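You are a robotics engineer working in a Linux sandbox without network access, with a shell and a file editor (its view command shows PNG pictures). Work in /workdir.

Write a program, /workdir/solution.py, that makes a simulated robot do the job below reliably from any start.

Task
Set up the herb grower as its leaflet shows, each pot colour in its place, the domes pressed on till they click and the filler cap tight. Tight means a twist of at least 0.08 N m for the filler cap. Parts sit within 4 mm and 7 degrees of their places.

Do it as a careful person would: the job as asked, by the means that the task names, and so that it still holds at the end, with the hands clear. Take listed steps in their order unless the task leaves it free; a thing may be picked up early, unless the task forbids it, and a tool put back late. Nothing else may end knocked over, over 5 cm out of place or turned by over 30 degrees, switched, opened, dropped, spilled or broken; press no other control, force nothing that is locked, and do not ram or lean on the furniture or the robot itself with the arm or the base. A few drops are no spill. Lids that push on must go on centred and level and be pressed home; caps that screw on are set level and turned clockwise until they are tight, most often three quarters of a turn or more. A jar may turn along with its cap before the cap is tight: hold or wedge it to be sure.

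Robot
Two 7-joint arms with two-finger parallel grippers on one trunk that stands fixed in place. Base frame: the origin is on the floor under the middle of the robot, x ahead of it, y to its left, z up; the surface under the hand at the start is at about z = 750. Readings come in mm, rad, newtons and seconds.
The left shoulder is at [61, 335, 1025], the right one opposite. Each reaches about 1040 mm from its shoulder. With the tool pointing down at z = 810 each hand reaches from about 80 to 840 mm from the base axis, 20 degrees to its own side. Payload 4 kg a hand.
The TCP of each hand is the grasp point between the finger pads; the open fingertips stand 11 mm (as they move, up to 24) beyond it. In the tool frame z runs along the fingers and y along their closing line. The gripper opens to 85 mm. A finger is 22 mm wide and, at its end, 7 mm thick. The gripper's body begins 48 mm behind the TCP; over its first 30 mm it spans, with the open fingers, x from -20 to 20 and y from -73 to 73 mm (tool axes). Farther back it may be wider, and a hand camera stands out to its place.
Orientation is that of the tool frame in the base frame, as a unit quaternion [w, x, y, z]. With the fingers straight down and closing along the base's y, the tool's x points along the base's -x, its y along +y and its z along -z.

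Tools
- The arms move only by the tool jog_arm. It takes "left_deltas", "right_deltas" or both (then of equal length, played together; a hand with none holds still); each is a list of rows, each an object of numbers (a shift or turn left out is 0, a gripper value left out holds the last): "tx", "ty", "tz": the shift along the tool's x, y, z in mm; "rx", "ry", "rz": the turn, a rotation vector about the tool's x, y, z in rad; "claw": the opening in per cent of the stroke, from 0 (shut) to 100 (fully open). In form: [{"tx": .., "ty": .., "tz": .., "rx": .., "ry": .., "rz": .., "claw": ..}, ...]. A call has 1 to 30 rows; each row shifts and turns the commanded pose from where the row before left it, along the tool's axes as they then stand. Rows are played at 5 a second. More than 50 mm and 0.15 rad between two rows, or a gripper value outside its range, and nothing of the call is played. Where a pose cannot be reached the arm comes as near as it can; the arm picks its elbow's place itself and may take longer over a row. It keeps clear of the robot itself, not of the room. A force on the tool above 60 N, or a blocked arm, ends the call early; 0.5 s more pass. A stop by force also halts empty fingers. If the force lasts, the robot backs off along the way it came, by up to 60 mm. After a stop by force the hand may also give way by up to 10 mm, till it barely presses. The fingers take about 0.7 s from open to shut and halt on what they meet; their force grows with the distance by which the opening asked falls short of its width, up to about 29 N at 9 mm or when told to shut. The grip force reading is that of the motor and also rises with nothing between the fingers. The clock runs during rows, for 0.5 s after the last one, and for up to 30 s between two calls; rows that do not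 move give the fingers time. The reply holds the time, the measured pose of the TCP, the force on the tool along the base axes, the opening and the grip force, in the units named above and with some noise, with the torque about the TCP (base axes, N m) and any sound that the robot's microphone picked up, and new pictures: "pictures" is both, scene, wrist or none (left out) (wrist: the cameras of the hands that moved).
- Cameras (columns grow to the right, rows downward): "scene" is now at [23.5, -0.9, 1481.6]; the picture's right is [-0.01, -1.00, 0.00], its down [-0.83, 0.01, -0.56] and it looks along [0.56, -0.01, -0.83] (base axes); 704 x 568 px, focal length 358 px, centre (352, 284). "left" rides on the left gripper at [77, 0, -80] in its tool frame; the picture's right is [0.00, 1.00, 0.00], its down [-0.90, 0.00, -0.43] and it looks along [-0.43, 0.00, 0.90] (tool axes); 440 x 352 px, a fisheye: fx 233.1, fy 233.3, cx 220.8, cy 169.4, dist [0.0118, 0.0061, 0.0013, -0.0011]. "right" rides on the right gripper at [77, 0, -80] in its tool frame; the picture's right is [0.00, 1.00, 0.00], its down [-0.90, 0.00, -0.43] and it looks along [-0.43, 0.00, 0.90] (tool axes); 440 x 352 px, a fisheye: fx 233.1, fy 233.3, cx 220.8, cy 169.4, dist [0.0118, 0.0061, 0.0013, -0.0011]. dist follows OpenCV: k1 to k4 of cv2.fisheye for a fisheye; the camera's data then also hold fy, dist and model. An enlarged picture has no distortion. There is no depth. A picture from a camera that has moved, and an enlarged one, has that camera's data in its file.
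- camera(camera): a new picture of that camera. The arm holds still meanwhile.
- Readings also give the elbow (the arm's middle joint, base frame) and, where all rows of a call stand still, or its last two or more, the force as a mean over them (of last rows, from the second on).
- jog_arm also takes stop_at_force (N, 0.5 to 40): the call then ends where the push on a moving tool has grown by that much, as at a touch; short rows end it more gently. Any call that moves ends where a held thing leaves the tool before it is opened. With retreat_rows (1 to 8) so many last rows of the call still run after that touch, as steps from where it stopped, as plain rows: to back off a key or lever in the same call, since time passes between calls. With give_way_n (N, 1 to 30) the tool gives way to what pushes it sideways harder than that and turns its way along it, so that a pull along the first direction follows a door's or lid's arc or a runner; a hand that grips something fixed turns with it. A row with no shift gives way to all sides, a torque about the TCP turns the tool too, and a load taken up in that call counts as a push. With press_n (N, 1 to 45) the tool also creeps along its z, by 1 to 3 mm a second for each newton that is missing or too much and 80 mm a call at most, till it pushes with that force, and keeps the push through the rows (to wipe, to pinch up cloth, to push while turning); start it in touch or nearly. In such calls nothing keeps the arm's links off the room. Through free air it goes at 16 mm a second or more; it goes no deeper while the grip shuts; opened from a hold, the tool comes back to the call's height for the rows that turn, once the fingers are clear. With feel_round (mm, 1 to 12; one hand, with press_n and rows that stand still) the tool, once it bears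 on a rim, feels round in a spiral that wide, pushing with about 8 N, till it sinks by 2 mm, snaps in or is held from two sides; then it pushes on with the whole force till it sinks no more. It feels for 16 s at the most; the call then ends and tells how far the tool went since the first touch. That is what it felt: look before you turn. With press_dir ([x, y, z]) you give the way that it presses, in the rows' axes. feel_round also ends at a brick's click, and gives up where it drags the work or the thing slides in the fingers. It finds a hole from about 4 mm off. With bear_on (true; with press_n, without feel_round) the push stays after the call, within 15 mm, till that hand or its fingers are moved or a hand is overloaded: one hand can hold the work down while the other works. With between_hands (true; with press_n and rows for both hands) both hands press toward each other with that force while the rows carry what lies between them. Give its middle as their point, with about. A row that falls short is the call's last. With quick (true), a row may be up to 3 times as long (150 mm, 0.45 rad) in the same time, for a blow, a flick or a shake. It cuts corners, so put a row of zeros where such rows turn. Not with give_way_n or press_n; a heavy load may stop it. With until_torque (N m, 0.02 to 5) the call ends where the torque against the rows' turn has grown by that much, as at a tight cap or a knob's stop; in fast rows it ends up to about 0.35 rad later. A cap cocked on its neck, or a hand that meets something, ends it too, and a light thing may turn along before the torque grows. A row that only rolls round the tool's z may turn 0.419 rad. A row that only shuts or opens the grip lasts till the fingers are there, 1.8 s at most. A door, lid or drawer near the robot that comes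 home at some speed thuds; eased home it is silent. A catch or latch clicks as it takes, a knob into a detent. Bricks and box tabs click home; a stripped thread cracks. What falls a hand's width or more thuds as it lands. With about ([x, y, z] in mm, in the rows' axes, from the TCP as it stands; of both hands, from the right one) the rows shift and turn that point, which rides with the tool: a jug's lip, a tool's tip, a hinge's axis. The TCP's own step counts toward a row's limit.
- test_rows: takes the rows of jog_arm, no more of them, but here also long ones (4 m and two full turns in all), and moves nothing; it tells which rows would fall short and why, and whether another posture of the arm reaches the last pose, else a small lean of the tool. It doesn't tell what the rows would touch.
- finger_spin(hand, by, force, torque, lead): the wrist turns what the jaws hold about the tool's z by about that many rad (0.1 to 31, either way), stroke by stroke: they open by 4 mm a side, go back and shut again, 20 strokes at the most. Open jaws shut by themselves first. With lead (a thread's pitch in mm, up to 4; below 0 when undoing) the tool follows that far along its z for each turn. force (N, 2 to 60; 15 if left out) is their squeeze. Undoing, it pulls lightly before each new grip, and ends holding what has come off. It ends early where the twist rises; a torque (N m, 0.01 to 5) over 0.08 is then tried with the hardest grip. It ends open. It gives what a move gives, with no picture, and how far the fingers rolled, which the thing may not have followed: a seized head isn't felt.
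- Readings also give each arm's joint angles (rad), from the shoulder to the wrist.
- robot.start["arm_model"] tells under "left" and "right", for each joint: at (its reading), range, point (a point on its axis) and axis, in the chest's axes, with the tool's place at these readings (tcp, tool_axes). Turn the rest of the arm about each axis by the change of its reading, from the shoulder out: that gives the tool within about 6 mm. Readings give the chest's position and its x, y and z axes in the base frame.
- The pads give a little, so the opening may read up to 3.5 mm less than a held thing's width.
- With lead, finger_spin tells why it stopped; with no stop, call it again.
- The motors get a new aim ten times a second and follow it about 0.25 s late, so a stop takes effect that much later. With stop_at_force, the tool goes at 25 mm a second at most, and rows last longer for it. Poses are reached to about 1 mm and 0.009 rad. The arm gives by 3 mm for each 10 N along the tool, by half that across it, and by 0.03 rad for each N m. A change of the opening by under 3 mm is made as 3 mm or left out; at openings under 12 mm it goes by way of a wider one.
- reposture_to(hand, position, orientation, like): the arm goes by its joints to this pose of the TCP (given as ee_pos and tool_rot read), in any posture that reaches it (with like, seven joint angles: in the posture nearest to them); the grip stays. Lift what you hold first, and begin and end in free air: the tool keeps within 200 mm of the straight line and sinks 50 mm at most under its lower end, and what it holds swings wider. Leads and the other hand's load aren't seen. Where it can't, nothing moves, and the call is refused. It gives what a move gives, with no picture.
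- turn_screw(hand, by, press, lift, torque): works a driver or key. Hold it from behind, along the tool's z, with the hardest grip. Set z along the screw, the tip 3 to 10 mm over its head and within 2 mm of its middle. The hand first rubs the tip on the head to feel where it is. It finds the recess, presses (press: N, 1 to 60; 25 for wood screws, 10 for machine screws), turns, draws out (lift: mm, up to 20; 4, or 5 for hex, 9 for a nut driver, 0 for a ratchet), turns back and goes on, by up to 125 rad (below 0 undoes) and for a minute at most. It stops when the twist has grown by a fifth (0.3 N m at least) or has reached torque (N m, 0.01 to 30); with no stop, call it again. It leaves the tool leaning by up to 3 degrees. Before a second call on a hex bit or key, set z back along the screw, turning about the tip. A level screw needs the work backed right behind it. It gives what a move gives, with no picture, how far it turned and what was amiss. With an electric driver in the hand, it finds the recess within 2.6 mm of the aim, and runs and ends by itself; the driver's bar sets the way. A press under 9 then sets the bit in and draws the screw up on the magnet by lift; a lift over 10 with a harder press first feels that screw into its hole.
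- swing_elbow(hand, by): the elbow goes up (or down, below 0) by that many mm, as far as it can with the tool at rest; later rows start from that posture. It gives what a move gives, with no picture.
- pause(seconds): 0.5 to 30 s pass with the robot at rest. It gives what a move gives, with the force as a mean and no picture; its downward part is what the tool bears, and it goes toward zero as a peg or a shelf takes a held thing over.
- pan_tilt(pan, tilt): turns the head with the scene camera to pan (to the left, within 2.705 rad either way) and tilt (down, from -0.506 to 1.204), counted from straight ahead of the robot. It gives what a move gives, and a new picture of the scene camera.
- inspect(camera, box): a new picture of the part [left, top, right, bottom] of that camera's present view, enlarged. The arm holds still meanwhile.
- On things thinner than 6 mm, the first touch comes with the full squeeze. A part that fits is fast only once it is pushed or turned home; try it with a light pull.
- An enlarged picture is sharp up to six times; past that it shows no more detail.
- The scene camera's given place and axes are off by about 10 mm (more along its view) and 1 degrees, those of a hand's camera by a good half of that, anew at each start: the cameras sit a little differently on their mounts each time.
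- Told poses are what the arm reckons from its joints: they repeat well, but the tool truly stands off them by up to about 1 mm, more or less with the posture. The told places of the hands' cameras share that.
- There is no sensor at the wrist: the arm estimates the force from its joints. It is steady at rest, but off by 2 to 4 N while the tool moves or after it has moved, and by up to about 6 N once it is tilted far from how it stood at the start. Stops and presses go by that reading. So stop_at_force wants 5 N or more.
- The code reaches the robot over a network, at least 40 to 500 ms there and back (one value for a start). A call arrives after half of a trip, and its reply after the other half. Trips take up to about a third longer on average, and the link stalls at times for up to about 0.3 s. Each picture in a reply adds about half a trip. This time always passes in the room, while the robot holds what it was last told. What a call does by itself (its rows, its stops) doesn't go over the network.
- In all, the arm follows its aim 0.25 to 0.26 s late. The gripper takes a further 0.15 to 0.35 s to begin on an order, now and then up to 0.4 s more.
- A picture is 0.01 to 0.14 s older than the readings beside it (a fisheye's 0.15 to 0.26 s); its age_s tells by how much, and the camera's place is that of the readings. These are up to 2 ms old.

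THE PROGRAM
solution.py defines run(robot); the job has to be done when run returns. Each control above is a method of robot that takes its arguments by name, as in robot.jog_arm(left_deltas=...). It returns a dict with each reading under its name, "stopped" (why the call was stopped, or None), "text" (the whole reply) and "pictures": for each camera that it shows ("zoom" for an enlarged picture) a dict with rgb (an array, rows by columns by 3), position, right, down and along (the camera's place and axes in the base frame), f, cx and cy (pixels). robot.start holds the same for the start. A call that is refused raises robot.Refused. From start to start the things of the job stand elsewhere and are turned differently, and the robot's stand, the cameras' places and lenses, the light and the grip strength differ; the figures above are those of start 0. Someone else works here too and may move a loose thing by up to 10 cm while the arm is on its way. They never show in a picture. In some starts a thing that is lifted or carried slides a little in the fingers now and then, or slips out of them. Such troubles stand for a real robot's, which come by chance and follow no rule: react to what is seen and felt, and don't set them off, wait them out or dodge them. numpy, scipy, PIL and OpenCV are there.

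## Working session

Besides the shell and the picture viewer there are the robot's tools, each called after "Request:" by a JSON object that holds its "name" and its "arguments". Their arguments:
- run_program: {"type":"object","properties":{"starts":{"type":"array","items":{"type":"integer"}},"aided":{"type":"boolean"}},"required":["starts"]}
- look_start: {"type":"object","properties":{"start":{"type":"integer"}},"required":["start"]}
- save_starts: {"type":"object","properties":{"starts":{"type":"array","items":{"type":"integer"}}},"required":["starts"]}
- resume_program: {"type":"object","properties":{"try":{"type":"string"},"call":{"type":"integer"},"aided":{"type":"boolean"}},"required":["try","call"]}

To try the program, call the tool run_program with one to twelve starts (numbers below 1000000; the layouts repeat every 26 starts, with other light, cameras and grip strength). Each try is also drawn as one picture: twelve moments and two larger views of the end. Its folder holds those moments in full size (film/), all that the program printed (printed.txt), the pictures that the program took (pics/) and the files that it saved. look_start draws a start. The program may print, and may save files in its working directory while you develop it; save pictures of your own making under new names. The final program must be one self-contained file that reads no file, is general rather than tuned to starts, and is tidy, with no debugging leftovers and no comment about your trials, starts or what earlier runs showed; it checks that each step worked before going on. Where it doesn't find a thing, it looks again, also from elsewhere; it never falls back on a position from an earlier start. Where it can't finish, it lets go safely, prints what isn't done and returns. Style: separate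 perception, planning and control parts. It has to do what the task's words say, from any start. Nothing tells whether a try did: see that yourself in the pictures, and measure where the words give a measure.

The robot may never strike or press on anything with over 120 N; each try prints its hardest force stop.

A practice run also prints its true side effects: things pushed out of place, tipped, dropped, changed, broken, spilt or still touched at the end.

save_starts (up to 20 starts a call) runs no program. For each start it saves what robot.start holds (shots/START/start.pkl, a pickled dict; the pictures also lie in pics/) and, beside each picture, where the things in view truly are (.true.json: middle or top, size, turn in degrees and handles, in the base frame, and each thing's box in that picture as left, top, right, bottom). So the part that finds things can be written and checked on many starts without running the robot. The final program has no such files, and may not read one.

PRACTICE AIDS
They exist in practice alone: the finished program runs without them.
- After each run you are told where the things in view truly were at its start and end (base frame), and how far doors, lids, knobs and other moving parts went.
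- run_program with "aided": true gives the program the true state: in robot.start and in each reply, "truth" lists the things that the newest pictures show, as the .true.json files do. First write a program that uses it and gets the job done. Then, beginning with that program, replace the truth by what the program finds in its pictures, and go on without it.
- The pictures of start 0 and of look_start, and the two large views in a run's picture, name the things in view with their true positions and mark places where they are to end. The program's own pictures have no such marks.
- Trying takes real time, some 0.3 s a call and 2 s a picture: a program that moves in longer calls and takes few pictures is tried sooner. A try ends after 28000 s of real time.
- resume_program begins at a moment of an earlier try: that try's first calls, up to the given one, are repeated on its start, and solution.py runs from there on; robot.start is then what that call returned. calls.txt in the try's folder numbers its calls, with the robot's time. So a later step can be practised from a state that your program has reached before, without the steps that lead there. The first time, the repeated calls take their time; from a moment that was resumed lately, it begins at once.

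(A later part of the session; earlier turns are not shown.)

```bash
cd /workdir; cat dev/p5_job.py
```

```text
# ======================================================================================
# The job
# ======================================================================================

def around(point, radius):
    return point + radius * np.vstack([np.eye(3), -np.eye(3)])


class Job:
    def __init__(self, robot):
        self.hands = {hand.side: hand for hand in (Hand(robot, 'left'), Hand(robot, 'right'))}
        self.bench = None
        self.seats = leaflet()
        self.failed = []                        # the plans for the present step that came to nothing
        self.grower_found = False               # whether the grower has been looked for anew in this step

    # ---- Getting about ---------------------------------------------------------------------

    @staticmethod
    def home(hand):
        return Pose((420, 520 * hand.side, 1080), pointing(0, 10 * DEG))

    def route(self, hand, goal, gap):
        points = hand.points(max(hand.gap, gap or 0))
        if self.bench is None:
            return [goal]
        low = bool(hand.kind) and self.bench.accounts_for_all(hand.kind)
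        return plan_route(hand.side, hand.pose, goal, points, Relief(self.bench), low)

    def go(self, hand, goal, gap=None):
        """Takes a hand to a pose over whatever is in the way, with the other hand parked."""
        other = self.hands[-hand.side]
        if not other.parked:
            self.park(other)
        self._travel(hand, goal, gap)

    def _travel(self, hand, goal, gap):
        route = self.route(hand, goal, gap)
        if not hand.reaches(route):
            self.unwind(hand, goal)
            route = self.route(hand, goal, gap)
            if not hand.reaches(route):
                raise OutOfReach(f'the {hand.name} arm does not reach {goal.p.round()}')
        hand.follow(route, gap)

    def unwind(self, hand, toward):
        """Gives an arm a fresh posture, high over the near part of the table, for going on toward a pose."""
        route = self.route(hand, Pose((min(hand.pose.p[0], 540), hand.pose.p[1], 1060), hand.pose.R), None)
        while len(route) > 1 and not hand.reaches(route):
            route = route[:len(route) // 2]
        hand.follow(route)
        goal = Pose((480, np.clip(toward.p[1], *sorted((50 * hand.side, 520 * hand.side))), 1080), toward.R)
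        hand.reposture(goal if strain(hand.side, goal) < 2 else self.home(hand))

    def park(self, hand):
        self._travel(hand, self.home(hand), None)
        if abs(hand.joints - posture(hand.side, hand.pose)[0]).max() > 1.2:
            hand.reposture(self.home(hand))
        hand.parked = True

    # ---- Looking ---------------------------------------------------------------------------

    def sweep(self, hand, shift=0):
        """Views from above of one hand's half of the table."""
        views = []
        for x, y in ((430, 440), (720, 440), (720, 150), (430, 150)):
            self.go(hand, Pose((x, (y + shift) * hand.side, 1150), pointing(0, 25 * DEG)), STROKE)
            views.append(hand.look(half=125))
        return views

    def circle(self, hand, tank, turned=0):
        """Views of the tank from three sides."""
        views = []
        for yaw, tilt, distance in ((-75, 5, 230), (-10, 40, 210), (60, 10, 230)):
            R = pointing((yaw + turned) * hand.side * DEG, tilt * DEG)
            self.go(hand, viewpoint(R, tank.pose((0, 0, TANK_RIM)), distance))
            views.append(hand.look(half=150))
        return views

    def survey(self):
        """Finds the tank, learns on it how the hand cameras sit, and maps the table."""
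        for hand in self.hands.values():
            hand.reposture(self.home(hand))
            hand.parked = True
        for shift, turned in ((0, 0), (-70, 25), (50, -20)):
            overhead = [view for hand in self.hands.values() for view in self.sweep(hand, shift)]
            tank = find_tank(overhead)
            if tank:
                self.bench = Bench(tank)
                close = [view for side in (-1, 1) for view in self.circle(self.hands[side], tank, turned)]
                cameras = [view.camera for view in calibrate(overhead + close, tank)]
                if all(cameras.count(hand.camera) >= 3 for hand in self.hands.values()):
                    self.bench.notice(overhead)
                    self.bench.carve(overhead)
                    self.seats[0].part = tank
                    return
        raise Trouble('the tank cannot be made out')

    def look_at(self, hand, point, R, distance, half=120, taken=()):
        """A view of a point from about this far, with the hand in about this orientation."""
        pose = plan_view(hand.side, point, R, distance, self.bench, taken)
        if pose is None:
            raise OutOfReach(f'the {hand.name} hand cannot get to see {point.round()}')
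        self.go(hand, pose, STROKE)
        return hand.look(half=half)

    def study(self, thing, views=(), hand=None):
        """A round part as views from three sides show it, some of them at hand; None if it isn't there."""
        hand, views = hand or self.hands[1 if thing.middle[1] > self.bench.tank.middle[1] else -1], list(views)
        while len(views) < 3:
            views.append(self.look_at(hand, thing.middle, hand.pose.R if views else pointing(0), 180, 100, views))
        return self.bench.study(views, thing)

    def search(self, kind):
        """Looks over the whole table again, from new places, until a part of this kind shows."""
        for shift in (60, -70):
            for hand in self.hands.values():
                self.bench.notice(self.sweep(hand, shift))
            if self.bench.parts(kind):
                return
        raise Trouble(f'no {kind.name} is in sight')

    def find_grower(self, hand):
        """Looks for the grower from high above where it was."""
        for yaw, tilt in ((0, 15), (-60, 5), (60, 5)):
            view = self.look_at(hand, self.bench.tank.pose((0, 0, TANK_RIM)), pointing(yaw * DEG, tilt * DEG), 350, 135)
            if self.bench.track_grower(view, far=True):
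                self.grower_found = True
                return
        raise Trouble('the grower cannot be made out')

    # ---- Taking a part ---------------------------------------------------------------------

    def choose(self, seat, put_down_before):
        """A loose part for a seat, and a plan for it; if none seems to offer a grasp, they get a closer look."""
        if not self.bench.parts(seat.kind):
            self.search(seat.kind)
        parts = sorted(self.bench.parts(seat.kind), key=lambda part: length(part.middle - seat.pose.p))
        sure = [part for part in parts if self.bench.credit(part) > SURE]
        doubtful = [part for part in parts if part not in sure]
        cramped = None
        for thing in chain(sure, map(self.study, doubtful + sure) if seat.kind.is_round else doubtful):
            plan = thing and plan_part(thing, seat, self.bench, put_down_before, self.failed)
            if plan and plan.cost < CRAMPED:
                return thing, plan
            cramped = (thing, plan) if plan else cramped
        if cramped:
            return cramped
        raise Trouble(f'no grasp on a {seat.kind.name} is free')

    def confirm(self, hand, thing, R):
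        """A part as it shows from close by; if it is gone, None, and a wider look is taken."""
        view = self.look_at(hand, thing.middle, R, 150 + thing.kind.size * 0.8)
        self.bench.notice([view])
        for part in self.bench.loose:
            if part.kind is thing.kind and length(part.middle - thing.middle) < 20:
                plain = share_shown(view, part, self.bench.built) > 0.7 and part.score > SURE
                if part.kind.is_round and not (plain and part.upright and not self.failed
                                               and fit_resting([view], part, 3.0, self.bench.built)[1] > 0.8):
                    part = self.study(part, [view], hand)
                    plain = part is not None
                if plain:
                    return part
                break
        self.bench.doubts.append(thing)
        self.bench.notice([self.look_at(hand, thing.middle, R, 330)])
        return None

    def take(self, seat, put_down_before):
        """Picks up a part for a seat; gives the hand and its plan."""
        for _ in range(8):
            thing, plan = self.choose(seat, put_down_before)
            hand = self.hands[plan.side]
            try:
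                thing = self.confirm(hand, thing, plan.pick.R)
                closer = thing and plan_part(thing, seat, self.bench, put_down_before, self.failed, (hand.side,))
                plan = closer or plan
                if closer and self.grasp(hand, thing, plan):
                    return hand, plan
            except OutOfReach as trouble:
                print(f'Trying another way: {trouble}.')
            self.failed.append(plan)
        raise Trouble(f'no {seat.kind.name} could be picked up')

    def is_still_there(self, hand, thing):
        """Whether a part is where it is taken to be, as seen from just above it."""
        view = hand.look(thing.pose(thing.kind.skin * 1.15))
        pose, quality = fit_resting([view], thing, 3.0, self.bench.things(but=thing))
        return quality > 0.42 and length(pose(thing.kind.middle) - thing.middle) < 4.5

    def grasp(self, hand, thing, plan):
        """Comes down over a part and grips it; tells whether that worked."""
        tips = plan.pick(hand_skin(plan.gap, plan.grip.width))[:, 2].min()
        over = plan.pick.shifted(Z * (thing.top + 14 - tips))
        unseen = Relief(self.bench).depth(over(hand_skin(plan.gap, plan.grip.width)), 2)
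        self.go(hand, over.shifted(Z * max(0.0, unseen + 8)), plan.gap)
        if unseen > -8 and hand.feel_to(over):
            print(f'Something is in the way to the {thing.kind.name}.')
            hand.rise(50)
            return False
        if not self.is_still_there(hand, thing):
            print(f'The {thing.kind.name} is not where it was.')
            return False
        low_enough = plan.pick.p[2] + 3
        if not hand.feel_to(plan.pick, expected=low_enough) or hand.pose.p[2] < low_enough:
            if hand.grasp(thing, plan.grip):
                self.bench.loose.remove(thing)
                return True
            hand.set_gap(plan.gap)
        print(f'The fingers missed the {thing.kind.name}.')
        hand.rise(50)
        return False

    def put_down(self, hand, pose, drop=0.0):
        """Sets the held part down to lie in this pose, letting go of it this far above."""
        goal = pose @ hand.hold.inverse()
        self.go(hand, goal.shifted(Z * (drop + 15)))
        hand.feel_to(goal.shifted(Z * (drop or -8)), 2.5, expected=goal.p[2] + 2)
        self.bench.loose.append(Thing(hand.kind, hand.load.pose.shifted(Z * (goal.p[2] - hand.pose.p[2]))))
        hand.release()
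        hand.rise(40)

    # ---- Mounting it -----------------------------------------------------------------------

    @staticmethod
    def check_hold(hand, view):
        """Measures how the part sits between the fingers; tells whether it has slid far."""
        before = hand.load
        known = view, before, hand.grip, hand.pose.R @ hand.axes, hand.gap
        pose, quality = fit_held(*known)
        slid, quality_if_slid = fit_held(*known, slid=True)
        if quality_if_slid > (0.7 if quality < 0.45 else max(0.92, quality + 0.1)):
            pose, quality = slid, quality_if_slid
        if quality > 0.35:
            hand.hold = hand.pose.inverse() @ pose
        return length(hand.load.pose.p - before.pose.p) > 6

    def find_mouth(self, hand, view, seat):
        """Brings a seat's place up to date with a view from above it; tells whether it shows there."""
        if seat.mouth is None:
            return True
        carrier = seat.carrier
        covers = [hand.load] + [thing for thing in self.bench.built[2:] if thing is not carrier and thing.kind is not PLUG]
        yaws = np.arange(-1, 1.1, 0.5) * DEG if seat.kind is DECK else (0.0,)
        pose, quality = seek(view, Thing(seat.mouth, carrier.pose), 4, 0.5, yaws, covers)
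        if quality > 0.6:
            self.bench.move_grower(carrier.pose, pose)
        return quality > 0.6

    def aim(self, hand, seat, symmetry):
        """From above the seat, measures how the part sits in the hand and where the seat is; gives the tool's goal."""
        for _ in range(3):
            seated = Thing(seat.kind, seat.pose @ symmetry)
            goal = seated.pose @ hand.hold.inverse()
            self.go(hand, hover_pose(goal, seated, seat, hand.points(hand.gap), Relief(self.bench)))
            load = hand.load
            view = hand.look(np.vstack([load.pose(load.kind.skin), around(seat.pose.p + Z * seat.entry, 32)]))
            if not self.check_hold(hand, view):
                break
        if not self.find_mouth(hand, view, seat) and not self.grower_found:
            raise Trouble(f'the place for the {seat.kind.name} is not where it was')
        return seat.pose @ symmetry @ hand.hold.inverse()

    @staticmethod
    def lower(hand, seat, goal, drop):
        """Lowers the part into its seat and presses it home if it needs that; tells whether it went in."""
        end, mouth = goal.shifted(Z * (drop + seat.thread)), goal.shifted(Z * seat.entry)
        deep_enough = end.p[2] + max(2.5, 0.4 * (seat.entry - drop - 20))
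        hand.follow([Pose((*goal.p[:2], hand.pose.p[2]), goal.R), mouth.shifted(Z * 7)])
        if not hand.feel_to(mouth.shifted(-Z * 4), 2.0, expected=np.inf if seat.push else deep_enough):
            hand.feel_to(end.shifted(-Z * (0 if drop else 5)), expected=deep_enough)
        if seat.push or hand.pose.p[2] > deep_enough:
            hand.press(min(seat.push or 6, 12))
        if hand.pose.p[2] > deep_enough and 'snap' not in hand.sounds:
            hand.press(max(seat.push, 8), feel_round=3)
        if seat.kind is DOME and 'snap' not in hand.sounds and hand.pose.p[2] < deep_enough + 1:
            hand.press(seat.push)
        went_in = 'snap' in hand.sounds or hand.pose.p[2] < deep_enough
        hand.relax()
        return went_in

    def insert(self, hand, seat, plan):
        for _ in range(3):
            if self.lower(hand, seat, self.aim(hand, seat, plan.symmetry), plan.drop):
                return
        raise Trouble(f'the {seat.kind.name} does not go in')

    def press_on(self, hand, seat):
        """Presses on the top of a dome that sits in its pot, with the fingers shut; tells whether it clicks."""
        top = seat.pose.p + Z * (seat.kind.height + tip_reach(0))
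        R = min((pointing(yaw * DEG) for yaw in range(0, 360, 30)), key=lambda R: strain(hand.side, Pose(top, R)))
        self.go(hand, Pose(top + Z * 30, R), 0)
        hand.feel_to(Pose(top, R), 2.5, expected=top[2] + 12)
        hand.press(seat.push)
        hand.relax()
        hand.rise(30)
        return 'snap' in hand.sounds

    @staticmethod
    def tighten(hand):
        """Screws the cap down; tells whether the twist rose, and rose again at once on a second try."""
        for _ in range(4):
            rolled, stopped = hand.screw(16, CAP_TORQUE)
            if stopped and rolled < 0.8:
                return True
        return False

    def check_seated(self, hand, seat):
        """Looks at a seat; gives the pose of the part there (None if none shows), and whether it sits as it should."""
        kind, views = seat.kind, []
        covers = self.bench.things()
        top = seat.pose(kind.middle) + Z * (kind.height / 2 - 5)
        for R in (hand.pose.R, pointing(bearing(hand.pose.R[:, 0]) + np.pi / 2, 50 * DEG)):
            views.append(self.look_at(hand, top, R, 130 + kind.size * 0.6, 110))
            self.bench.track_grower(views[-1], [Thing(kind, seat.pose)])
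            thing = Thing(kind.seated, seat.pose)
            pose, quality = fit(views, thing, (2.5, 2.5, 3, 0.03, 0.03, 0.02), 5.0, covers=covers)
            off = pose(kind.middle) - thing.middle
            there = quality > 0.6 and (kind not in (PLUG, DOME) or shows_peat(views[-1], seat.carrier) == (kind is PLUG))
            if there and off[2] < 3 and length(off[:2]) < 8 and angle_between(pose.R[:, 2], Z) < 6 * DEG:
                if kind is POLE:
                    return fit(views, thing, (0.2, 0.2, 0, 0.02, 0.02, 0.01), 3.0, pivot=seat.pose.p, covers=covers)[0], True
                return seat.pose, True
        return pose if there else None, False

    def finish(self, hand, seat):
        """Makes fast the part that the hand has brought into its seat, and books it as mounted if it is."""
        if seat.kind is CAP:
            fast = self.tighten(hand)
            hand.rise(45)
        else:
            hand.release()
            hand.rise(45)
            fast = seat.kind is not DOME or 'snap' in hand.sounds or self.press_on(hand, seat)
        pose, sits = self.check_seated(hand, seat)
        self.book(seat, pose or seat.pose, fast and (sits or pose is None))

    def book(self, seat, pose, mounted):
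        thing = Thing(seat.kind, pose)
        (self.bench.built if mounted else self.bench.loose).append(thing)
        seat.part = thing if mounted else None

    def is_occupied(self, hand, seat):
        """Whether a part has got into a seat unawares; it is made fast and booked, or else noted as loose."""
        pose, sits = self.check_seated(hand, seat)
        if sits and seat.kind is DOME and 'snap' not in hand.sounds:
            self.press_on(hand, seat)
            pose, sits = self.check_seated(hand, seat)
        if pose:
            self.book(seat, pose, sits and seat.kind is not CAP)
        return pose is not None

    def find_fallen(self, hand, seat):
        """Looks for a part that has left the fingers: in its seat if that is near, and on the table below."""
        place, R = hand.pose.p * (1, 1, 0) + Z * TABLE, hand.pose.R
        hand.rise(40)
        if length((place - seat.pose.p)[:2]) > 60 + seat.kind.size / 2 or not self.is_occupied(hand, seat):
            self.bench.notice([self.look_at(hand, place, R, 330)])

    def attempt(self, seat, put_down_before):
        """One go at bringing a part to its seat; tells whether it was only put down on the way."""
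        hand, plan = self.take(seat, put_down_before)
        hand.sounds = ''
        try:
            try:
                if seat.kind is CAP and length(plan.origin.p - seat.pose.p) < 12:
                    hand.unscrew()
                if plan.seat is not seat:
                    self.put_down(hand, plan.seat.pose @ plan.symmetry, plan.drop)
                    return True
                self.insert(hand, seat, plan)
            except Trouble as trouble:
                if not hand.kind:
                    raise
                print(f'Putting the {seat.kind.name} back: {trouble}.')
                self.failed.append(plan)
                self.put_down(hand, plan.origin)
                self.find_grower(hand)
                if seat.kind.is_round:
                    self.is_occupied(hand, seat)
                return False
        except Slipped as trouble:
            print(f'Looking again: {trouble}.')
            self.find_fallen(hand, seat)
            return False
        self.finish(hand, seat)
        return False

    def mount(self, seat):
        """Tries until a part is in this seat."""
        put_down_before, restarts, self.failed, self.grower_found = False, 0, [], False
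        for _ in range(8):
            try:
                put_down_before = self.attempt(seat, put_down_before)
            except Trouble as trouble:
                restarts += 1
                if restarts > 2:
                    raise
                print(f'Starting this step anew: {trouble}.')
                self.clear_hands()
                self.search(seat.kind)
            if seat.part:
                print(f'The {seat.kind.name} is in place.')
                return
        raise Trouble(f'the {seat.kind.name} could not be mounted')

    def clear_hands(self):
        """Sets down whatever a hand holds, and takes both hands out of the way as far as they will go."""
        for hand in self.hands.values():
            try:
                if hand.kind:
                    self.lay_aside(hand)
                if not hand.parked:
                    self.park(hand)
            except Trouble as trouble:
                print(f'The {hand.name} hand could not be cleared: {trouble}.')

    def lay_aside(self, hand):
        """Sets the held part on a free spot of the table as it hangs in the hand."""
        load = hand.load
        for pose in free_spots(load, load.pose.R, Relief(self.bench), self.bench.tank.middle[1]):
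            if strain(hand.side, pose @ hand.hold.inverse()) < 2:
                self.put_down(hand, pose)
                return
        raise Trouble(f'there is no room for the {load.kind.name}')

    def build(self):
        if not self.bench:
            self.survey()
        for seat in self.seats:
            if not seat.part:
                self.mount(seat)


def run(robot):
    job = Job(robot)
    try:
        job.build()
    except Trouble as trouble:
        print(f'Giving up: {trouble}.')
    finally:
        job.clear_hands()
        missing = [seat.kind.name for seat in job.seats[1:] if not seat.part]
        print('Not in place: ' + ', '.join(missing) + '.' if missing else 'The herb grower is set up.')
```

```bash
cd /workdir; cat lg.sh fr.sh; for s in 31 42 44; do echo == $s; grep -n "== state.*lamp " runs/019_start$s/log.txt; done; awk '/before lamp 21/,0' runs/019_start44/log.txt | cut -c1-260 | head -70
```

```text
#!/bin/sh
# lg.sh run from_time to_time
awk -v a=$2 -v b=$3 '{t=$1+0; if ($1 ~ /^[0-9.]+$/) on=(t>=a && t<=b); if (on) print}' /workdir/runs/$1*/log.txt | sed -e 's/ q \[[^]]*\]//' -e "s/{'stop_at_force': 7.0}/saf/" -e 's/stopped in row \([0-9]*\) ([a-z]* hand): the force on the tool changed by as much as was asked/TOUCH\1/' -e 's/  */ /g' -e 's/jog_ //' | sed -e "s/; the commanded pose[^{]*/ /" -e "s/stopped in row /S/g" -e "s/the [a-z]* tool went since the first touch/went/" | cut -c1-${4:-200}
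#!/bin/sh
for r in runs/$1*; do awk -v R=${r##*_} '/== state/{k=$6" "$7" "$8} /feel_round/{ i=index($0,"went"); print R, $1, k, substr($0,i,90)}' $r/log.txt; done
== 31
544: 879.9 == state 462 before lamp pole 19
583: 948.7 == state 498 before lamp 20
== 42
525: 871.8 == state 445 before lamp pole 19
566: 952.0 == state 484 before lamp 20
== 44
623: 990.2 == state 561 before lamp pole 19
694:1115.9 == state 624 before lamp 20
```

```bash
cd /workdir; ./lg.sh 019_start44 990 1300 250
```

```text
 990.2 #560 r 5 [512.9 90.9 927.9] yaw 60 tilt 12 F [1.9, 0.9, 0.0] g 85.3 
 990.2 fit 561 pot deck q 1.00 moved [ 0.6 -0.8 0. ] [ 0. -0. -0.] true-err [ 1.4 -0.2 -0. ] tilt 0 yaw -90.0
 990.2 fit 561 level float q 1.00 moved [0.1 0. 0.5] [0.2 0.1 0. ] true-err [ 0.3 -0.2 -0.5] tilt 0 yaw -129.0
 990.2 >> The level float is in place.
 990.2 == state 561 before lamp pole 19
 990.2 plan lamp pole [640.2 471.6 756. ] 2.4s cost 0.9 side 1 pick [640.2 471.6 775.6] yaw 4 tilt 0 gap 46 drop 0.0 -> STOP [660. 329.9 775.6] yaw -60 tilt -0
 997.3 #563 r 17 [ 419.5 -519.9 1081.3] yaw 0 tilt 10 F [2.0, 1.4, 0.2] g 85.3 
1001.3 #564 repo r 0 {'position': [420.0, -520.0, 1080.0]} [ 420. -520.2 1079.8] yaw -0 tilt 10 F [0.2, 0.3, 1.4] g 85.3 
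1003.8 #566 l 8 [652.4 471.9 955.6] yaw 0 tilt 12 F [-0.1, -1.0, 0.6] g 84.7 
1003.8 notice [567] 0.3s lamp pole [639.5 470.3 756. ] tilt 90 0.96
1003.8 plan lamp pole [639.5 470.3 756. ] 2.1s cost 1.0 side 1 pick [639.5 470.3 775.6] yaw 4 tilt 0 gap 46 drop 0.0 -> STOP [620. 329.9 775.6] yaw -90 tilt -0
1008.4 #569 l 6 [639.1 470.3 800.3] yaw 4 tilt -0 F [0.2, -0.1, 1.4] g 45.6 
1008.4 fit 570 lamp pole q 0.63 moved [-0.6 0.3 -0. ] [0. 0. 0.5] true-err [-0.1 0.6 -0. ] tilt 90 yaw -86.0
1010.7 #571 l 7 {'stop_at_force': 7} [640.1 470.5 775.9] yaw 4 tilt -0 F [0.3, -1.7, 1.7] g 45.6 
1012.5 #572 l 1 [640.2 470.7 776.4] yaw 4 tilt 0 F [0.2, -1.4, 1.7] g 20.1 
1016.5 #574 l 16 [620.4 328.1 791.1] yaw -90 tilt -0 F [-0.7, -0.1, 0.7] g 20.1 
1019.3 #575 l 10 {'stop_at_force': 7} [620.7 329.2 775.8] yaw -90 tilt 0 F [0.0, -0.8, 1.6] g 20.1 TOUCH10 
1020.5 #576 l 1 [620. 329.2 776. ] yaw -90 tilt 0 F [0.3, -0.6, 0.9] g 30.9 
1021.8 #577 l 3 [620.3 329.4 816.2] yaw -90 tilt 0 F [0.9, -1.1, 1.0] g 30.9 
1021.8 plan lamp pole [620.7 330. 756. ] 0.2s cost 3.5 side 1 pick [620.8 396.6 774.3] yaw -90 tilt 55 gap 46 drop 0.0 -> seat [632.9 9.9 941.3] yaw -180 tilt -35
1024.6 #579 l 9 [621.6 414.7 936.7] yaw -90 tilt 40 F [0.3, -0.9, 1.6] g 85.3 
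1024.6 notice [580] 0.6s lamp pole [619.5 329.2 756. ] tilt 90 0.75; lamp pole [797.9 193. 756. ] tilt 90 0.55
1024.6 plan lamp pole [619.5 329.2 756. ] 0.1s cost 3.5 side 1 pick [619.3 395.8 774.3] yaw -90 tilt 55 gap 46 drop 0.0 -> seat [632.9 9.9 941.3] yaw -180 tilt -35
1027.6 #582 l 6 [619.7 395.9 798.9] yaw -90 tilt 55 F [1.2, -1.3, 1.5] g 45.9 
1027.6 fit 583 lamp pole q 0.36 moved [-0.2 2.8 -0. ] [ 0. 0. -0.5] true-err [0.3 3. 0. ] tilt 90 yaw 180.0
1027.6 >> The lamp pole is not where it was.
1027.6 plan lamp pole [619.5 329.2 756. ] 0.2s cost 6.5 side 1 pick [619.3 395.8 774.3] yaw -90 tilt 55 gap 46 drop 0.0 -> seat [632.9 9.9 941.3] yaw -180 tilt -35
1030.1 #585 l 6 [619.7 412.7 938.2] yaw -90 tilt 40 F [0.8, -1.6, 2.3] g 85.3 
1030.1 notice [586] 0.7s lamp pole [620.5 329.1 756. ] tilt 90 0.84; lamp pole [798.2 192.6 756. ] tilt 90 0.56
1030.1 plan lamp pole [620.5 329.1 756. ] 0.2s cost 6.5 side 1 pick [620. 395.7 774.3] yaw -90 tilt 55 gap 46 drop 0.0 -> seat [632.9 9.9 941.3] yaw -180 tilt -35
1033.2 #588 l 6 [618.5 395.7 799. ] yaw -90 tilt 55 F [0.3, -1.8, 1.4] g 45.9 
1033.2 fit 589 lamp pole q 0.52 moved [-0.2 2.2 -0. ] [ 0. 0. -0.2] true-err [1.3 2.3 0. ] tilt 90 yaw 180.0
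1035.6 #590 l 7 {'stop_at_force': 7} [620.8 395.9 773.7] yaw -90 tilt 55 F [0.8, 0.5, 1.8] g 45.9 
1037.4 #591 l 1 [620.7 395.9 773.8] yaw -90 tilt 55 F [0.8, 0.6, 1.8] g 20.1 
1043.6 #593 l 27 [ 632.4 9. 1005. ] yaw -179 tilt -35 F [-0.8, -1.4, 1.8] g 20.1 
1043.6 fit 594 lamp pole q 0.62 moved [-0. 0.4 -0.4] [ 0.2 0. -0. ] true-err [ 0.5 -0.3 -0.1] tilt 179 yaw 91.0
1043.6 fit 594 lamp pole q 0.92 moved [ 0.2 0.6 -0.4] [ 0.3 0.1 -0. ] true-err [ 3.3 -0.1 -1.3] tilt 179 yaw 91.0
1043.6 fit 594 tank q 0.94 moved [-0.5 0.2 -0. ] [-0. 0. 0.] 
1043.6 fit 594 tank q 0.94 moved [ 0.1 0. -0.2] [-0. 0. 0.] 
1045.3 #595 l 3 [631.6 8.7 990.4] yaw -180 tilt -34 F [0.3, 0.4, 1.8] g 20.1 
1047.2 #596 l 6 {'stop_at_force': 7} [631.5 8.8 981.8] yaw -179 tilt -34 F [-1.2, 0.0, 6.7] g 20.1 
1048.4 #597 l 11 {'stop_at_force': 7} [631.7 8.7 981.6] yaw -180 tilt -35 F [2.0, -1.0, 3.7] g 20.1 TOUCH3 
1049.9 #598 l 18 {'stop_at_force': 7} [631.4 8.5 981.6] yaw -180 tilt -35 F [-0.3, 0.4, 3.4] g 20.1 TOUCH4 
1051.6 #599 l 5 {'press_n': 12} [631.5 8.5 981.6] yaw -180 tilt -34 F [-0.6, 1.4, 11.6] g 20.1 
1068.4 #600 l 5 {'press_n': 12, 'feel_round': 3} [632.1 6.6 980.7] yaw 180 tilt -35 F [1.0, 2.0, 10.0] g 20.1 {'went': [0.4, -1.8, -1.1]} 
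1069.7 #601 l 3 [631.2 6.3 980.6] yaw -179 tilt -35 F [1.0, 0.7, 7.8] g 20.1 
1071.3 #603 l 4 [ 630.6 8. 1004. ] yaw -179 tilt -34 F [-0.5, -0.4, 2.2] g 20.1 
1071.3 fit 604 lamp pole q 0.92 moved [-0. 0.2 -0.4] [ 0.1 0. -0. ] true-err [ 3.2 -0.6 -3.1] tilt 179 yaw 91.0
1071.3 fit 604 lamp pole q 0.92 moved [-0. 0.2 -0.3] [ 0.1 0.1 -0. ] true-err [ 3.2 -0.6 -3. ] tilt 179 yaw 91.0
1071.3 fit 604 tank q 0.91 moved [-0.8 -0.2 -0. ] [ 0. 0. -0.] 
1071.3 fit 604 tank q 0.88 moved [-0.1 0. -0.1] [-0. 0. 0.] 
1073.0 #605 l 3 [632. 9.3 990. ] yaw -179 tilt -34 F [0.6, -0.5, 1.6] g 20.1 
1074.9 #606 l 6 {'stop_at_force': 7} [631. 8.7 980.7] yaw -179 tilt -34 F [-0.6, -0.6, 5.7] g 20.1 
1076.3 #607 l 11 {'stop_at_force': 7} [632.6 9. 980.8] yaw -179 tilt -34 F [0.1, -1.8, 2.4] g 20.1 TOUCH4 
1077.8 #608 l 18 {'stop_at_force': 7} [631.6 8.9 980.7] yaw -179 tilt -35 F [-0.2, -1.2, 3.3] g 20.1 TOUCH4 
1079.4 #609 l 5 {'press_n': 12} [631.6 8.9 980.6] yaw -179 tilt -35 F [0.4, -0.7, 11.7] g 20.1 
1096.3 #610 l 5 {'press_n': 12, 'feel_round': 3} [631.3 6.4 979.5] yaw 180 tilt -35 F [0.3, 0.8, 10.5] g 20.1 {'went': [0.0, -2.2, -1.0]} 
1097.5 #611 l 3 [630.8 6.4 979.6] yaw -179 tilt -35 F [1.9, 1.4, 8.0] g 20.1 
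1099.2 #613 l 4 [ 631.4 8.3 1004.7] yaw -180 tilt -33 F [0.4, -1.3, 0.6] g 20.1 
1099.2 fit 614 lamp pole q 0.92 moved [ 0.1 -0.4 0.3] [-0.3 -0.1 0. ] true-err [ 3.7 -0.5 -3.2] tilt 179 yaw 90.0
1099.2 fit 614 lamp pole q 0.90 moved [-0.3 -0.4 -0.1] [-0.3 0.1 0. ] true-err [ 4.3 -0.5 -4.9] tilt 179 yaw 90.0
1099.2 fit 614 tank q 0.75 moved [-0.1 -0.3 -0. ] [ 0. 0. -0.] 
1099.2 fit 614 tank q 0.75 moved [ 0. -0. -0.2] [-0. 0. -0.] 
1100.9 #615 l 3 [632.7 8.3 989.3] yaw -180 tilt -34 F [0.3, -1.1, 1.5] g 20.1 
1102.8 #616 l 6 {'stop_at_force': 7} [633.3 9.1 978.2] yaw -179 tilt -34 F [-0.2, -1.4, 3.1] g 20.1 
1105.6 #617 l 11 {'stop_at_force': 7} [633.2 8.8 940. ] yaw -180 tilt -34 F [-0.2, 0.0, 6.0] g 20.1 
1107.2 #618 l 5 {'press_n': 12} [633.4 8.7 939.9] yaw -180 tilt -34 F [-1.1, -0.1, 11.2] g 20.1 
1108.5 #619 l 3 [633.3 8.8 939.9] yaw -179 tilt -35 F [0.5, -1.0, 8.4] g 20.1 
1110.0 #620 l 1 [633.2 8.8 939.9] yaw -179 tilt -34 F [0.9, -1.9, 2.2] g 30.9 
1111.2 #621 l 3 [632.9 8.7 979.9] yaw -179 tilt -34 F [-0.1, -1.0, 2.4] g 30.9 
1115.9 #623 l 19 [ 653.9 108.7 1067.1] yaw -90 tilt 55 F [0.1, -0.3, 2.6] g 85.3 
1115.9 fit 624 pot deck q 0.95 moved [-1.4 0.6 -0. ] [ 0. -0. 0.2] true-err [ 2.1 -0.3 -0. ] tilt 0 yaw -90.0
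1115.9 fit 624 lamp pole q 0.74 moved [ 0.3 -0.6 -0.7] [-0.1 0. 0.1] true-err [ 2.1 -0.5 -1. ] tilt 180 yaw 91.0
1115.9 fit 624 lamp pole q 0.76 moved [ 0.2 -0.1 -0. ] [ 0. 0.1 -0. ] true-err [ 2. 0.1 -0.3] tilt 180 yaw 91.0
1115.9 >> The lamp pole is in place.
1115.9 == state 624 before lamp 20
1115.9 plan lamp [ 708.5 -270.3 765.9] 0.3s cost 3.3 side -1 pick [ 754.5 -270.7 783. ] yaw -0 tilt 20 gap 54 drop 0.0 -> seat [647.5 10. 972.6] yaw 0 tilt 20
1120.7 #626 l 16 [ 420. 520.7 1080.5] yaw 0 tilt 10 F [-0.5, 0.3, 0.5] g 85.3 
1123.7 #628 r 11 [ 690.9 -269.3 948.6] yaw -0 tilt 20 F [0.1, 0.4, 0.3] g 85.3 
1123.7 notice [629] 0.2s lamp [ 708.4 -269.9 765.9] 0.93
1123.7 plan lamp [ 708.4 -269.9 765.9] 0.2s cost 3.3 side -1 pick [ 754.3 -270.2 783. ] yaw -0 tilt 20 gap 54 drop 0.0 -> seat [647.5 10. 972.6] yaw 0 tilt 20
1126.4 #631 r 6 [ 753.7 -270. 821.8] yaw -0 tilt 20 F [0.9, 0.2, 0.8] g 54.4 
1126.4 fit 632 lamp q 0.83 moved [ 0.2 -0.1 0. ] [0. 0. 0.1] true-err [ 0.6 -1. -0.1] tilt 0 yaw -91.0
1129.3 #633 r 10 {'stop_at_force': 7} [ 755.1 -270.4 783.7] yaw -0 tilt 20 F [-0.2, 1.9, 2.3] g 54.4 
1130.8 #634 r 1 [ 755.1 -269.9 783.7] yaw -0 tilt 20 F [-0.4, 1.3, 1.7] g 28.6 
1136.6 #636 r 25 [ 648.1 9.9 1026.1] yaw 0 tilt 20 F [1.8, -1.5, 0.4] g 28.6 
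1136.6 fit 637 lamp q 0.76 moved [ 0.2 -0.1 -0. ] [ 0. -0. 0.] true-err [ 0.5 -0.3 -0.5] tilt 0 yaw -90.0
1136.6 fit 637 lamp q 0.77 moved [ 0.2 -0.1 -0.5] [ 0. -0.2 0. ] true-err [ 0.5 -0.3 -1. ] tilt 0 yaw -90.0
1138.3 #638 r 3 [ 648.3 9.7 1007.7] yaw 1 tilt 20 F [1.9, 2.3, 0.2] g 28.6 
1140.2 #639 r 6 {'stop_at_force': 7} [ 648.1 10.6 1003.4] yaw 0 tilt 20 F [0.3, 1.0, 6.5] g 28.6 
1141.5 #640 r 9 {'stop_at_force': 7} [ 648.3 10.3 1003.5] yaw 0 tilt 20 F [1.0, 1.8, 0.6] g 28.6 TOUCH3 
1143.0 #641 r 15 {'stop_at_force': 7} [ 648.1 10.8 1003.5] yaw 1 tilt 20 F [0.6, 0.4, 0.7] g 28.6 TOUCH4 
1144.7 #642 r 5 {'press_n': 10} [ 647.9 9.8 1003.4] yaw 1 tilt 20 F [0.7, 1.3, 8.0] g 28.6 
1161.5 #643 r 5 {'press_n': 10, 'feel_round': 3} [ 648. 7.8 1003.5] yaw -1 tilt 20 F [0.8, 2.3, 8.7] g 28.6 {'went': [0.1, -2.1, 0.0]} 
1162.8 #644 r 3 [ 647.3 7.5 1003.5] yaw 0 tilt 20 F [2.1, 1.0, 6.8] g 28.6 
1164.4 #646 r 4 [ 648. 9.2 1020.9] yaw 0 tilt 20 F [0.5, 0.2, -1.6] g 28.6 
1164.4 fit 647 lamp q 0.93 moved [ 0. 0. -0.] [ 0. -0. 0.] true-err [ 0.4 -0.3 -0.5] tilt 1 yaw -90.0
1164.4 fit 647 lamp q 0.93 moved [-0.1 0. -0. ] [ 0. -0.1 0. ] true-err [ 0.3 -0.2 -1.1] tilt 1 yaw -90.0
1166.1 #648 r 3 [ 648.4 10.3 1009. ] yaw 0 tilt 20 F [0.4, 0.8, 0.8] g 28.6 
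1168.2 #649 r 6 {'stop_at_force': 7} [ 648.3 10.4 1003.7] yaw 0 tilt 20 F [1.2, 1.8, 2.7] g 28.6 TOUCH6 
1169.9 #650 r 5 {'press_n': 10} [ 648.2 10.4 1003.6] yaw 0 tilt 21 F [1.2, 1.8, 9.0] g 28.6 
1186.8 #651 r 5 {'press_n': 10, 'feel_round': 3} [ 647.8 7.8 1003.6] yaw -0 tilt 21 F [0.9, 1.7, 6.6] g 28.6 {'went': [-0.2, -2.6, 0.1]} 
1188.5 #653 r 4 [ 647.7 9.1 1019.5] yaw 1 tilt 20 F [1.4, 0.7, -0.6] g 28.6 
1188.5 fit 654 lamp q 0.86 moved [ 0. -0.5 -0. ] [ 0. -0. 0.2] true-err [ 1.1 -0.6 0. ] tilt 1 yaw -89.0
1188.5 fit 654 lamp q 0.82 moved [ 0. -0.4 -0.7] [ 0. -0.3 0.2] true-err [ 1.1 -0.5 -0.6] tilt 1 yaw -89.0
1190.2 #655 r 3 [ 648. 10.3 1008.9] yaw -0 tilt 20 F [2.2, 1.2, -0.9] g 28.6 
1192.0 #656 r 6 {'stop_at_force': 7} [648.1 10.5 996.9] yaw 0 tilt 20 F [0.4, 1.7, 0.8] g 28.6 
1194.5 #657 r 8 {'stop_at_force': 7} [648.6 10.5 975.6] yaw -0 tilt 20 F [1.5, 0.5, 2.0] g 28.6 TOUCH8 
1196.2 #658 r 5 {'press_n': 10} [648.5 10.6 975.4] yaw 0 tilt 20 F [1.6, -0.4, 9.6] g 28.6 
1197.4 #659 r 3 [648.8 10.9 975.4] yaw 0 tilt 20 F [1.2, 0.3, 6.7] g 28.6 
1199.1 #660 r 1 [648.8 10.7 975.6] yaw 0 tilt 20 F [2.0, 0.6, 0.8] g 39.4 
1200.3 #661 r 3 [ 648.1 10.5 1015.9] yaw 0 tilt 20 F [0.8, 0.5, 0.9] g 40.1 
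1202.2 #663 r 5 [ 578.2 9.4 1095.1] yaw 0 tilt 20 F [1.3, 1.5, 0.2] g 85.3 
1202.2 fit 664 pot deck q 0.99 moved [-1.9 -0.4 -0. ] [ 0. -0. -0.3] true-err [ 0.2 -0.8 -0. ] tilt 0 yaw -90.0
1202.2 fit 664 lamp q 0.90 moved [-2.6 0.7 -2.1] [-0.1 -1.4 -0. ] true-err [ 1. -0.2 -2.5] tilt 2 yaw -90.0
1202.2 >> The lamp is in place.
1206.4 #666 r 15 [ 419.6 -519.7 1081.6] yaw 0 tilt 10 F [-0.9, 1.7, 0.0] g 85.3 
1206.4 >> The herb grower is set up.
```

```bash
cd /workdir; cat ovm.py; python3 ovm.py 019_start44 637 647 624 594
```

```text
import sys,glob,cv2,numpy as np
# ovm.py run n n n ... : montage of overlays
run=glob.glob('/workdir/runs/'+sys.argv[1]+'*')[0]
ims=[]
for n in sys.argv[2:]:
    im=cv2.imread(f'{run}/ov/{int(n):04d}.jpg')
    c=np.zeros((480,480,3),np.uint8); k=480/max(im.shape[:2]); im=cv2.resize(im,None,fx=k,fy=k,interpolation=cv2.INTER_CUBIC)[:480,:480]; c[:im.shape[0],:im.shape[1]]=im
    cv2.putText(c,n,(4,16),0,.6,(0,0,255),2); ims.append(c)
w=3 if len(ims)!=4 else 2
while len(ims)%w: ims.append(np.zeros_like(ims[0]))
cv2.imwrite('/workdir/tmp/a.png',np.vstack([np.hstack(ims[i:i+w]) for i in range(0,len(ims),w)]))
```

View /workdir/tmp/a.png

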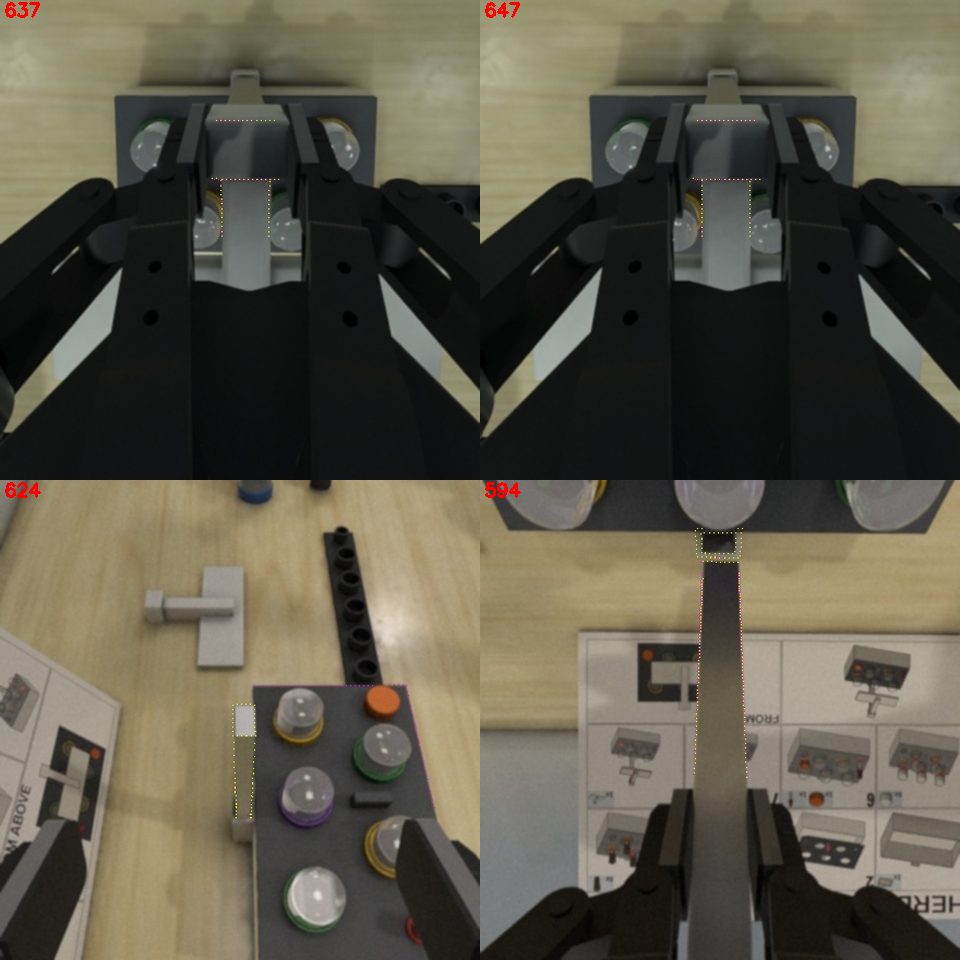

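```bash
cd /workdir; ./fr.sh 019 | cut -c1-150
```

```text
start26 426.6 dome 12  went since the first touch': [-3.4, -0.6, -7.3], 'heard': 'snap'} stopped in row 5 (right 
start26 457.5 dome 13  went since the first touch': [0.3, 0.8, -7.3], 'heard': 'snap'} stopped in row 5 (right ha
start26 490.6 dome 14  went since the first touch': [-3.2, -2.5, -7.3], 'heard': 'snap'} stopped in row 5 (right 
start27 442.7 dome 12  went since the first touch': [-2.5, 0.3, -7.6], 'heard': 'snap'} stopped in row 5 (left ha
start28 559.7 dome 12  went since the first touch': [1.4, -0.4, -7.8], 'heard': 'snap'} stopped in row 5 (right h
start28 638.7 dome 14  went since the first touch': [1.6, 0.6, -7.5], 'heard': 'snap'} stopped in row 5 (right ha
start30 557.4 dome 12  went since the first touch': [-1.7, -0.8, -8.0], 'heard': 'snap'} stopped in row 5 (right 
start30 691.1 dome 15  went since the first touch': [-3.2, -2.7, -7.1], 'heard': 'snap'} stopped in row 5 (right 
start30 735.3 dome 16  went since the first touch': [-2.4, -1.1, -8.7], 'heard': 'snap'} stopped in row 5 (right 
start31 668.0 dome 16  went since the first touch': [-2.3, -0.6, -7.4], 'heard': 'snap'} stopped in row 5 (right 
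start31 993.7 lamp 20  went since the first touch': [-0.3, -2.0, 0.1]} 
start35 602.7 dome 12  went since the first touch': [-2.3, 1.5, -6.4], 'heard': 'snap'} stopped in row 5 (right h
start37 517.1 dome 13  went since the first touch': [-1.1, 1.4, -7.0], 'heard': 'snap'} stopped in row 5 (right h
start37 550.8 dome 14  went since the first touch': [-0.8, -0.4, -7.5], 'heard': 'snap'} stopped in row 5 (right 
start37 587.0 dome 15  went since the first touch': [-1.0, 0.1, -6.7], 'heard': 'snap'} stopped in row 5 (right h
start37 686.2 dome 16  went since the first touch': [0.7, 0.5, -8.2], 'heard': 'snap'} stopped in row 5 (right ha
start41 591.1 dome 13  went since the first touch': [-5.3, 1.8, -2.7]} 
start41 618.2 dome 13  went since the first touch': [-3.3, -1.3, 0.3]} 
start41 645.1 dome 13  went since the first touch': [-8.9, -0.2, -2.3]} 
start41 742.1 dome 13  went since the first touch': [2.4, 0.5, -4.8]} stopped in row 5 (left hand): it sank and b
start41 868.0 dome 16  went since the first touch': [-0.5, -4.5, -5.9], 'heard': 'snap'} stopped in row 5 (right 
start42 594.5 dome 13  went since the first touch': [0.7, -1.2, -7.6], 'heard': 'snap'} stopped in row 5 (left ha
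start42 640.4 dome 14  went since the first touch': [-2.0, 1.3, -7.4], 'heard': 'snap'} stopped in row 5 (right h
start42 995.8 lamp 20  went since the first touch': [-0.2, -2.1, 0.0]} 
start44 536.3 dome 14  went since the first touch': [1.9, -0.2, -6.9], 'heard': 'snap'} stopped in row 5 (right h
start44 1068.4 lamp pole 19 went since the first touch': [0.4, -1.8, -1.1]} 
start44 1096.3 lamp pole 19 went since the first touch': [0.0, -2.2, -1.0]} 
start44 1161.5 lamp 20  went since the first touch': [0.1, -2.1, 0.0]} 
start44 1186.8 lamp 20  went since the first touch': [-0.2, -2.6, 0.1]} 
start50 533.3 dome 13  went since the first touch': [0.1, -4.4, -5.9]} 
start50 594.8 dome 14  went since the first touch': [-1.0, 0.8, -5.9]} stopped in row 5 (right hand): it sank and
start50 655.7 dome 15  went since the first touch': [-0.1, 1.6, -5.6]} stopped in row 5 (right hand): it sank and
start50 818.9 dome 16  went since the first touch': [-0.3, 0.6, -7.5], 'heard': 'snap'} stopped in row 5 (right h
```

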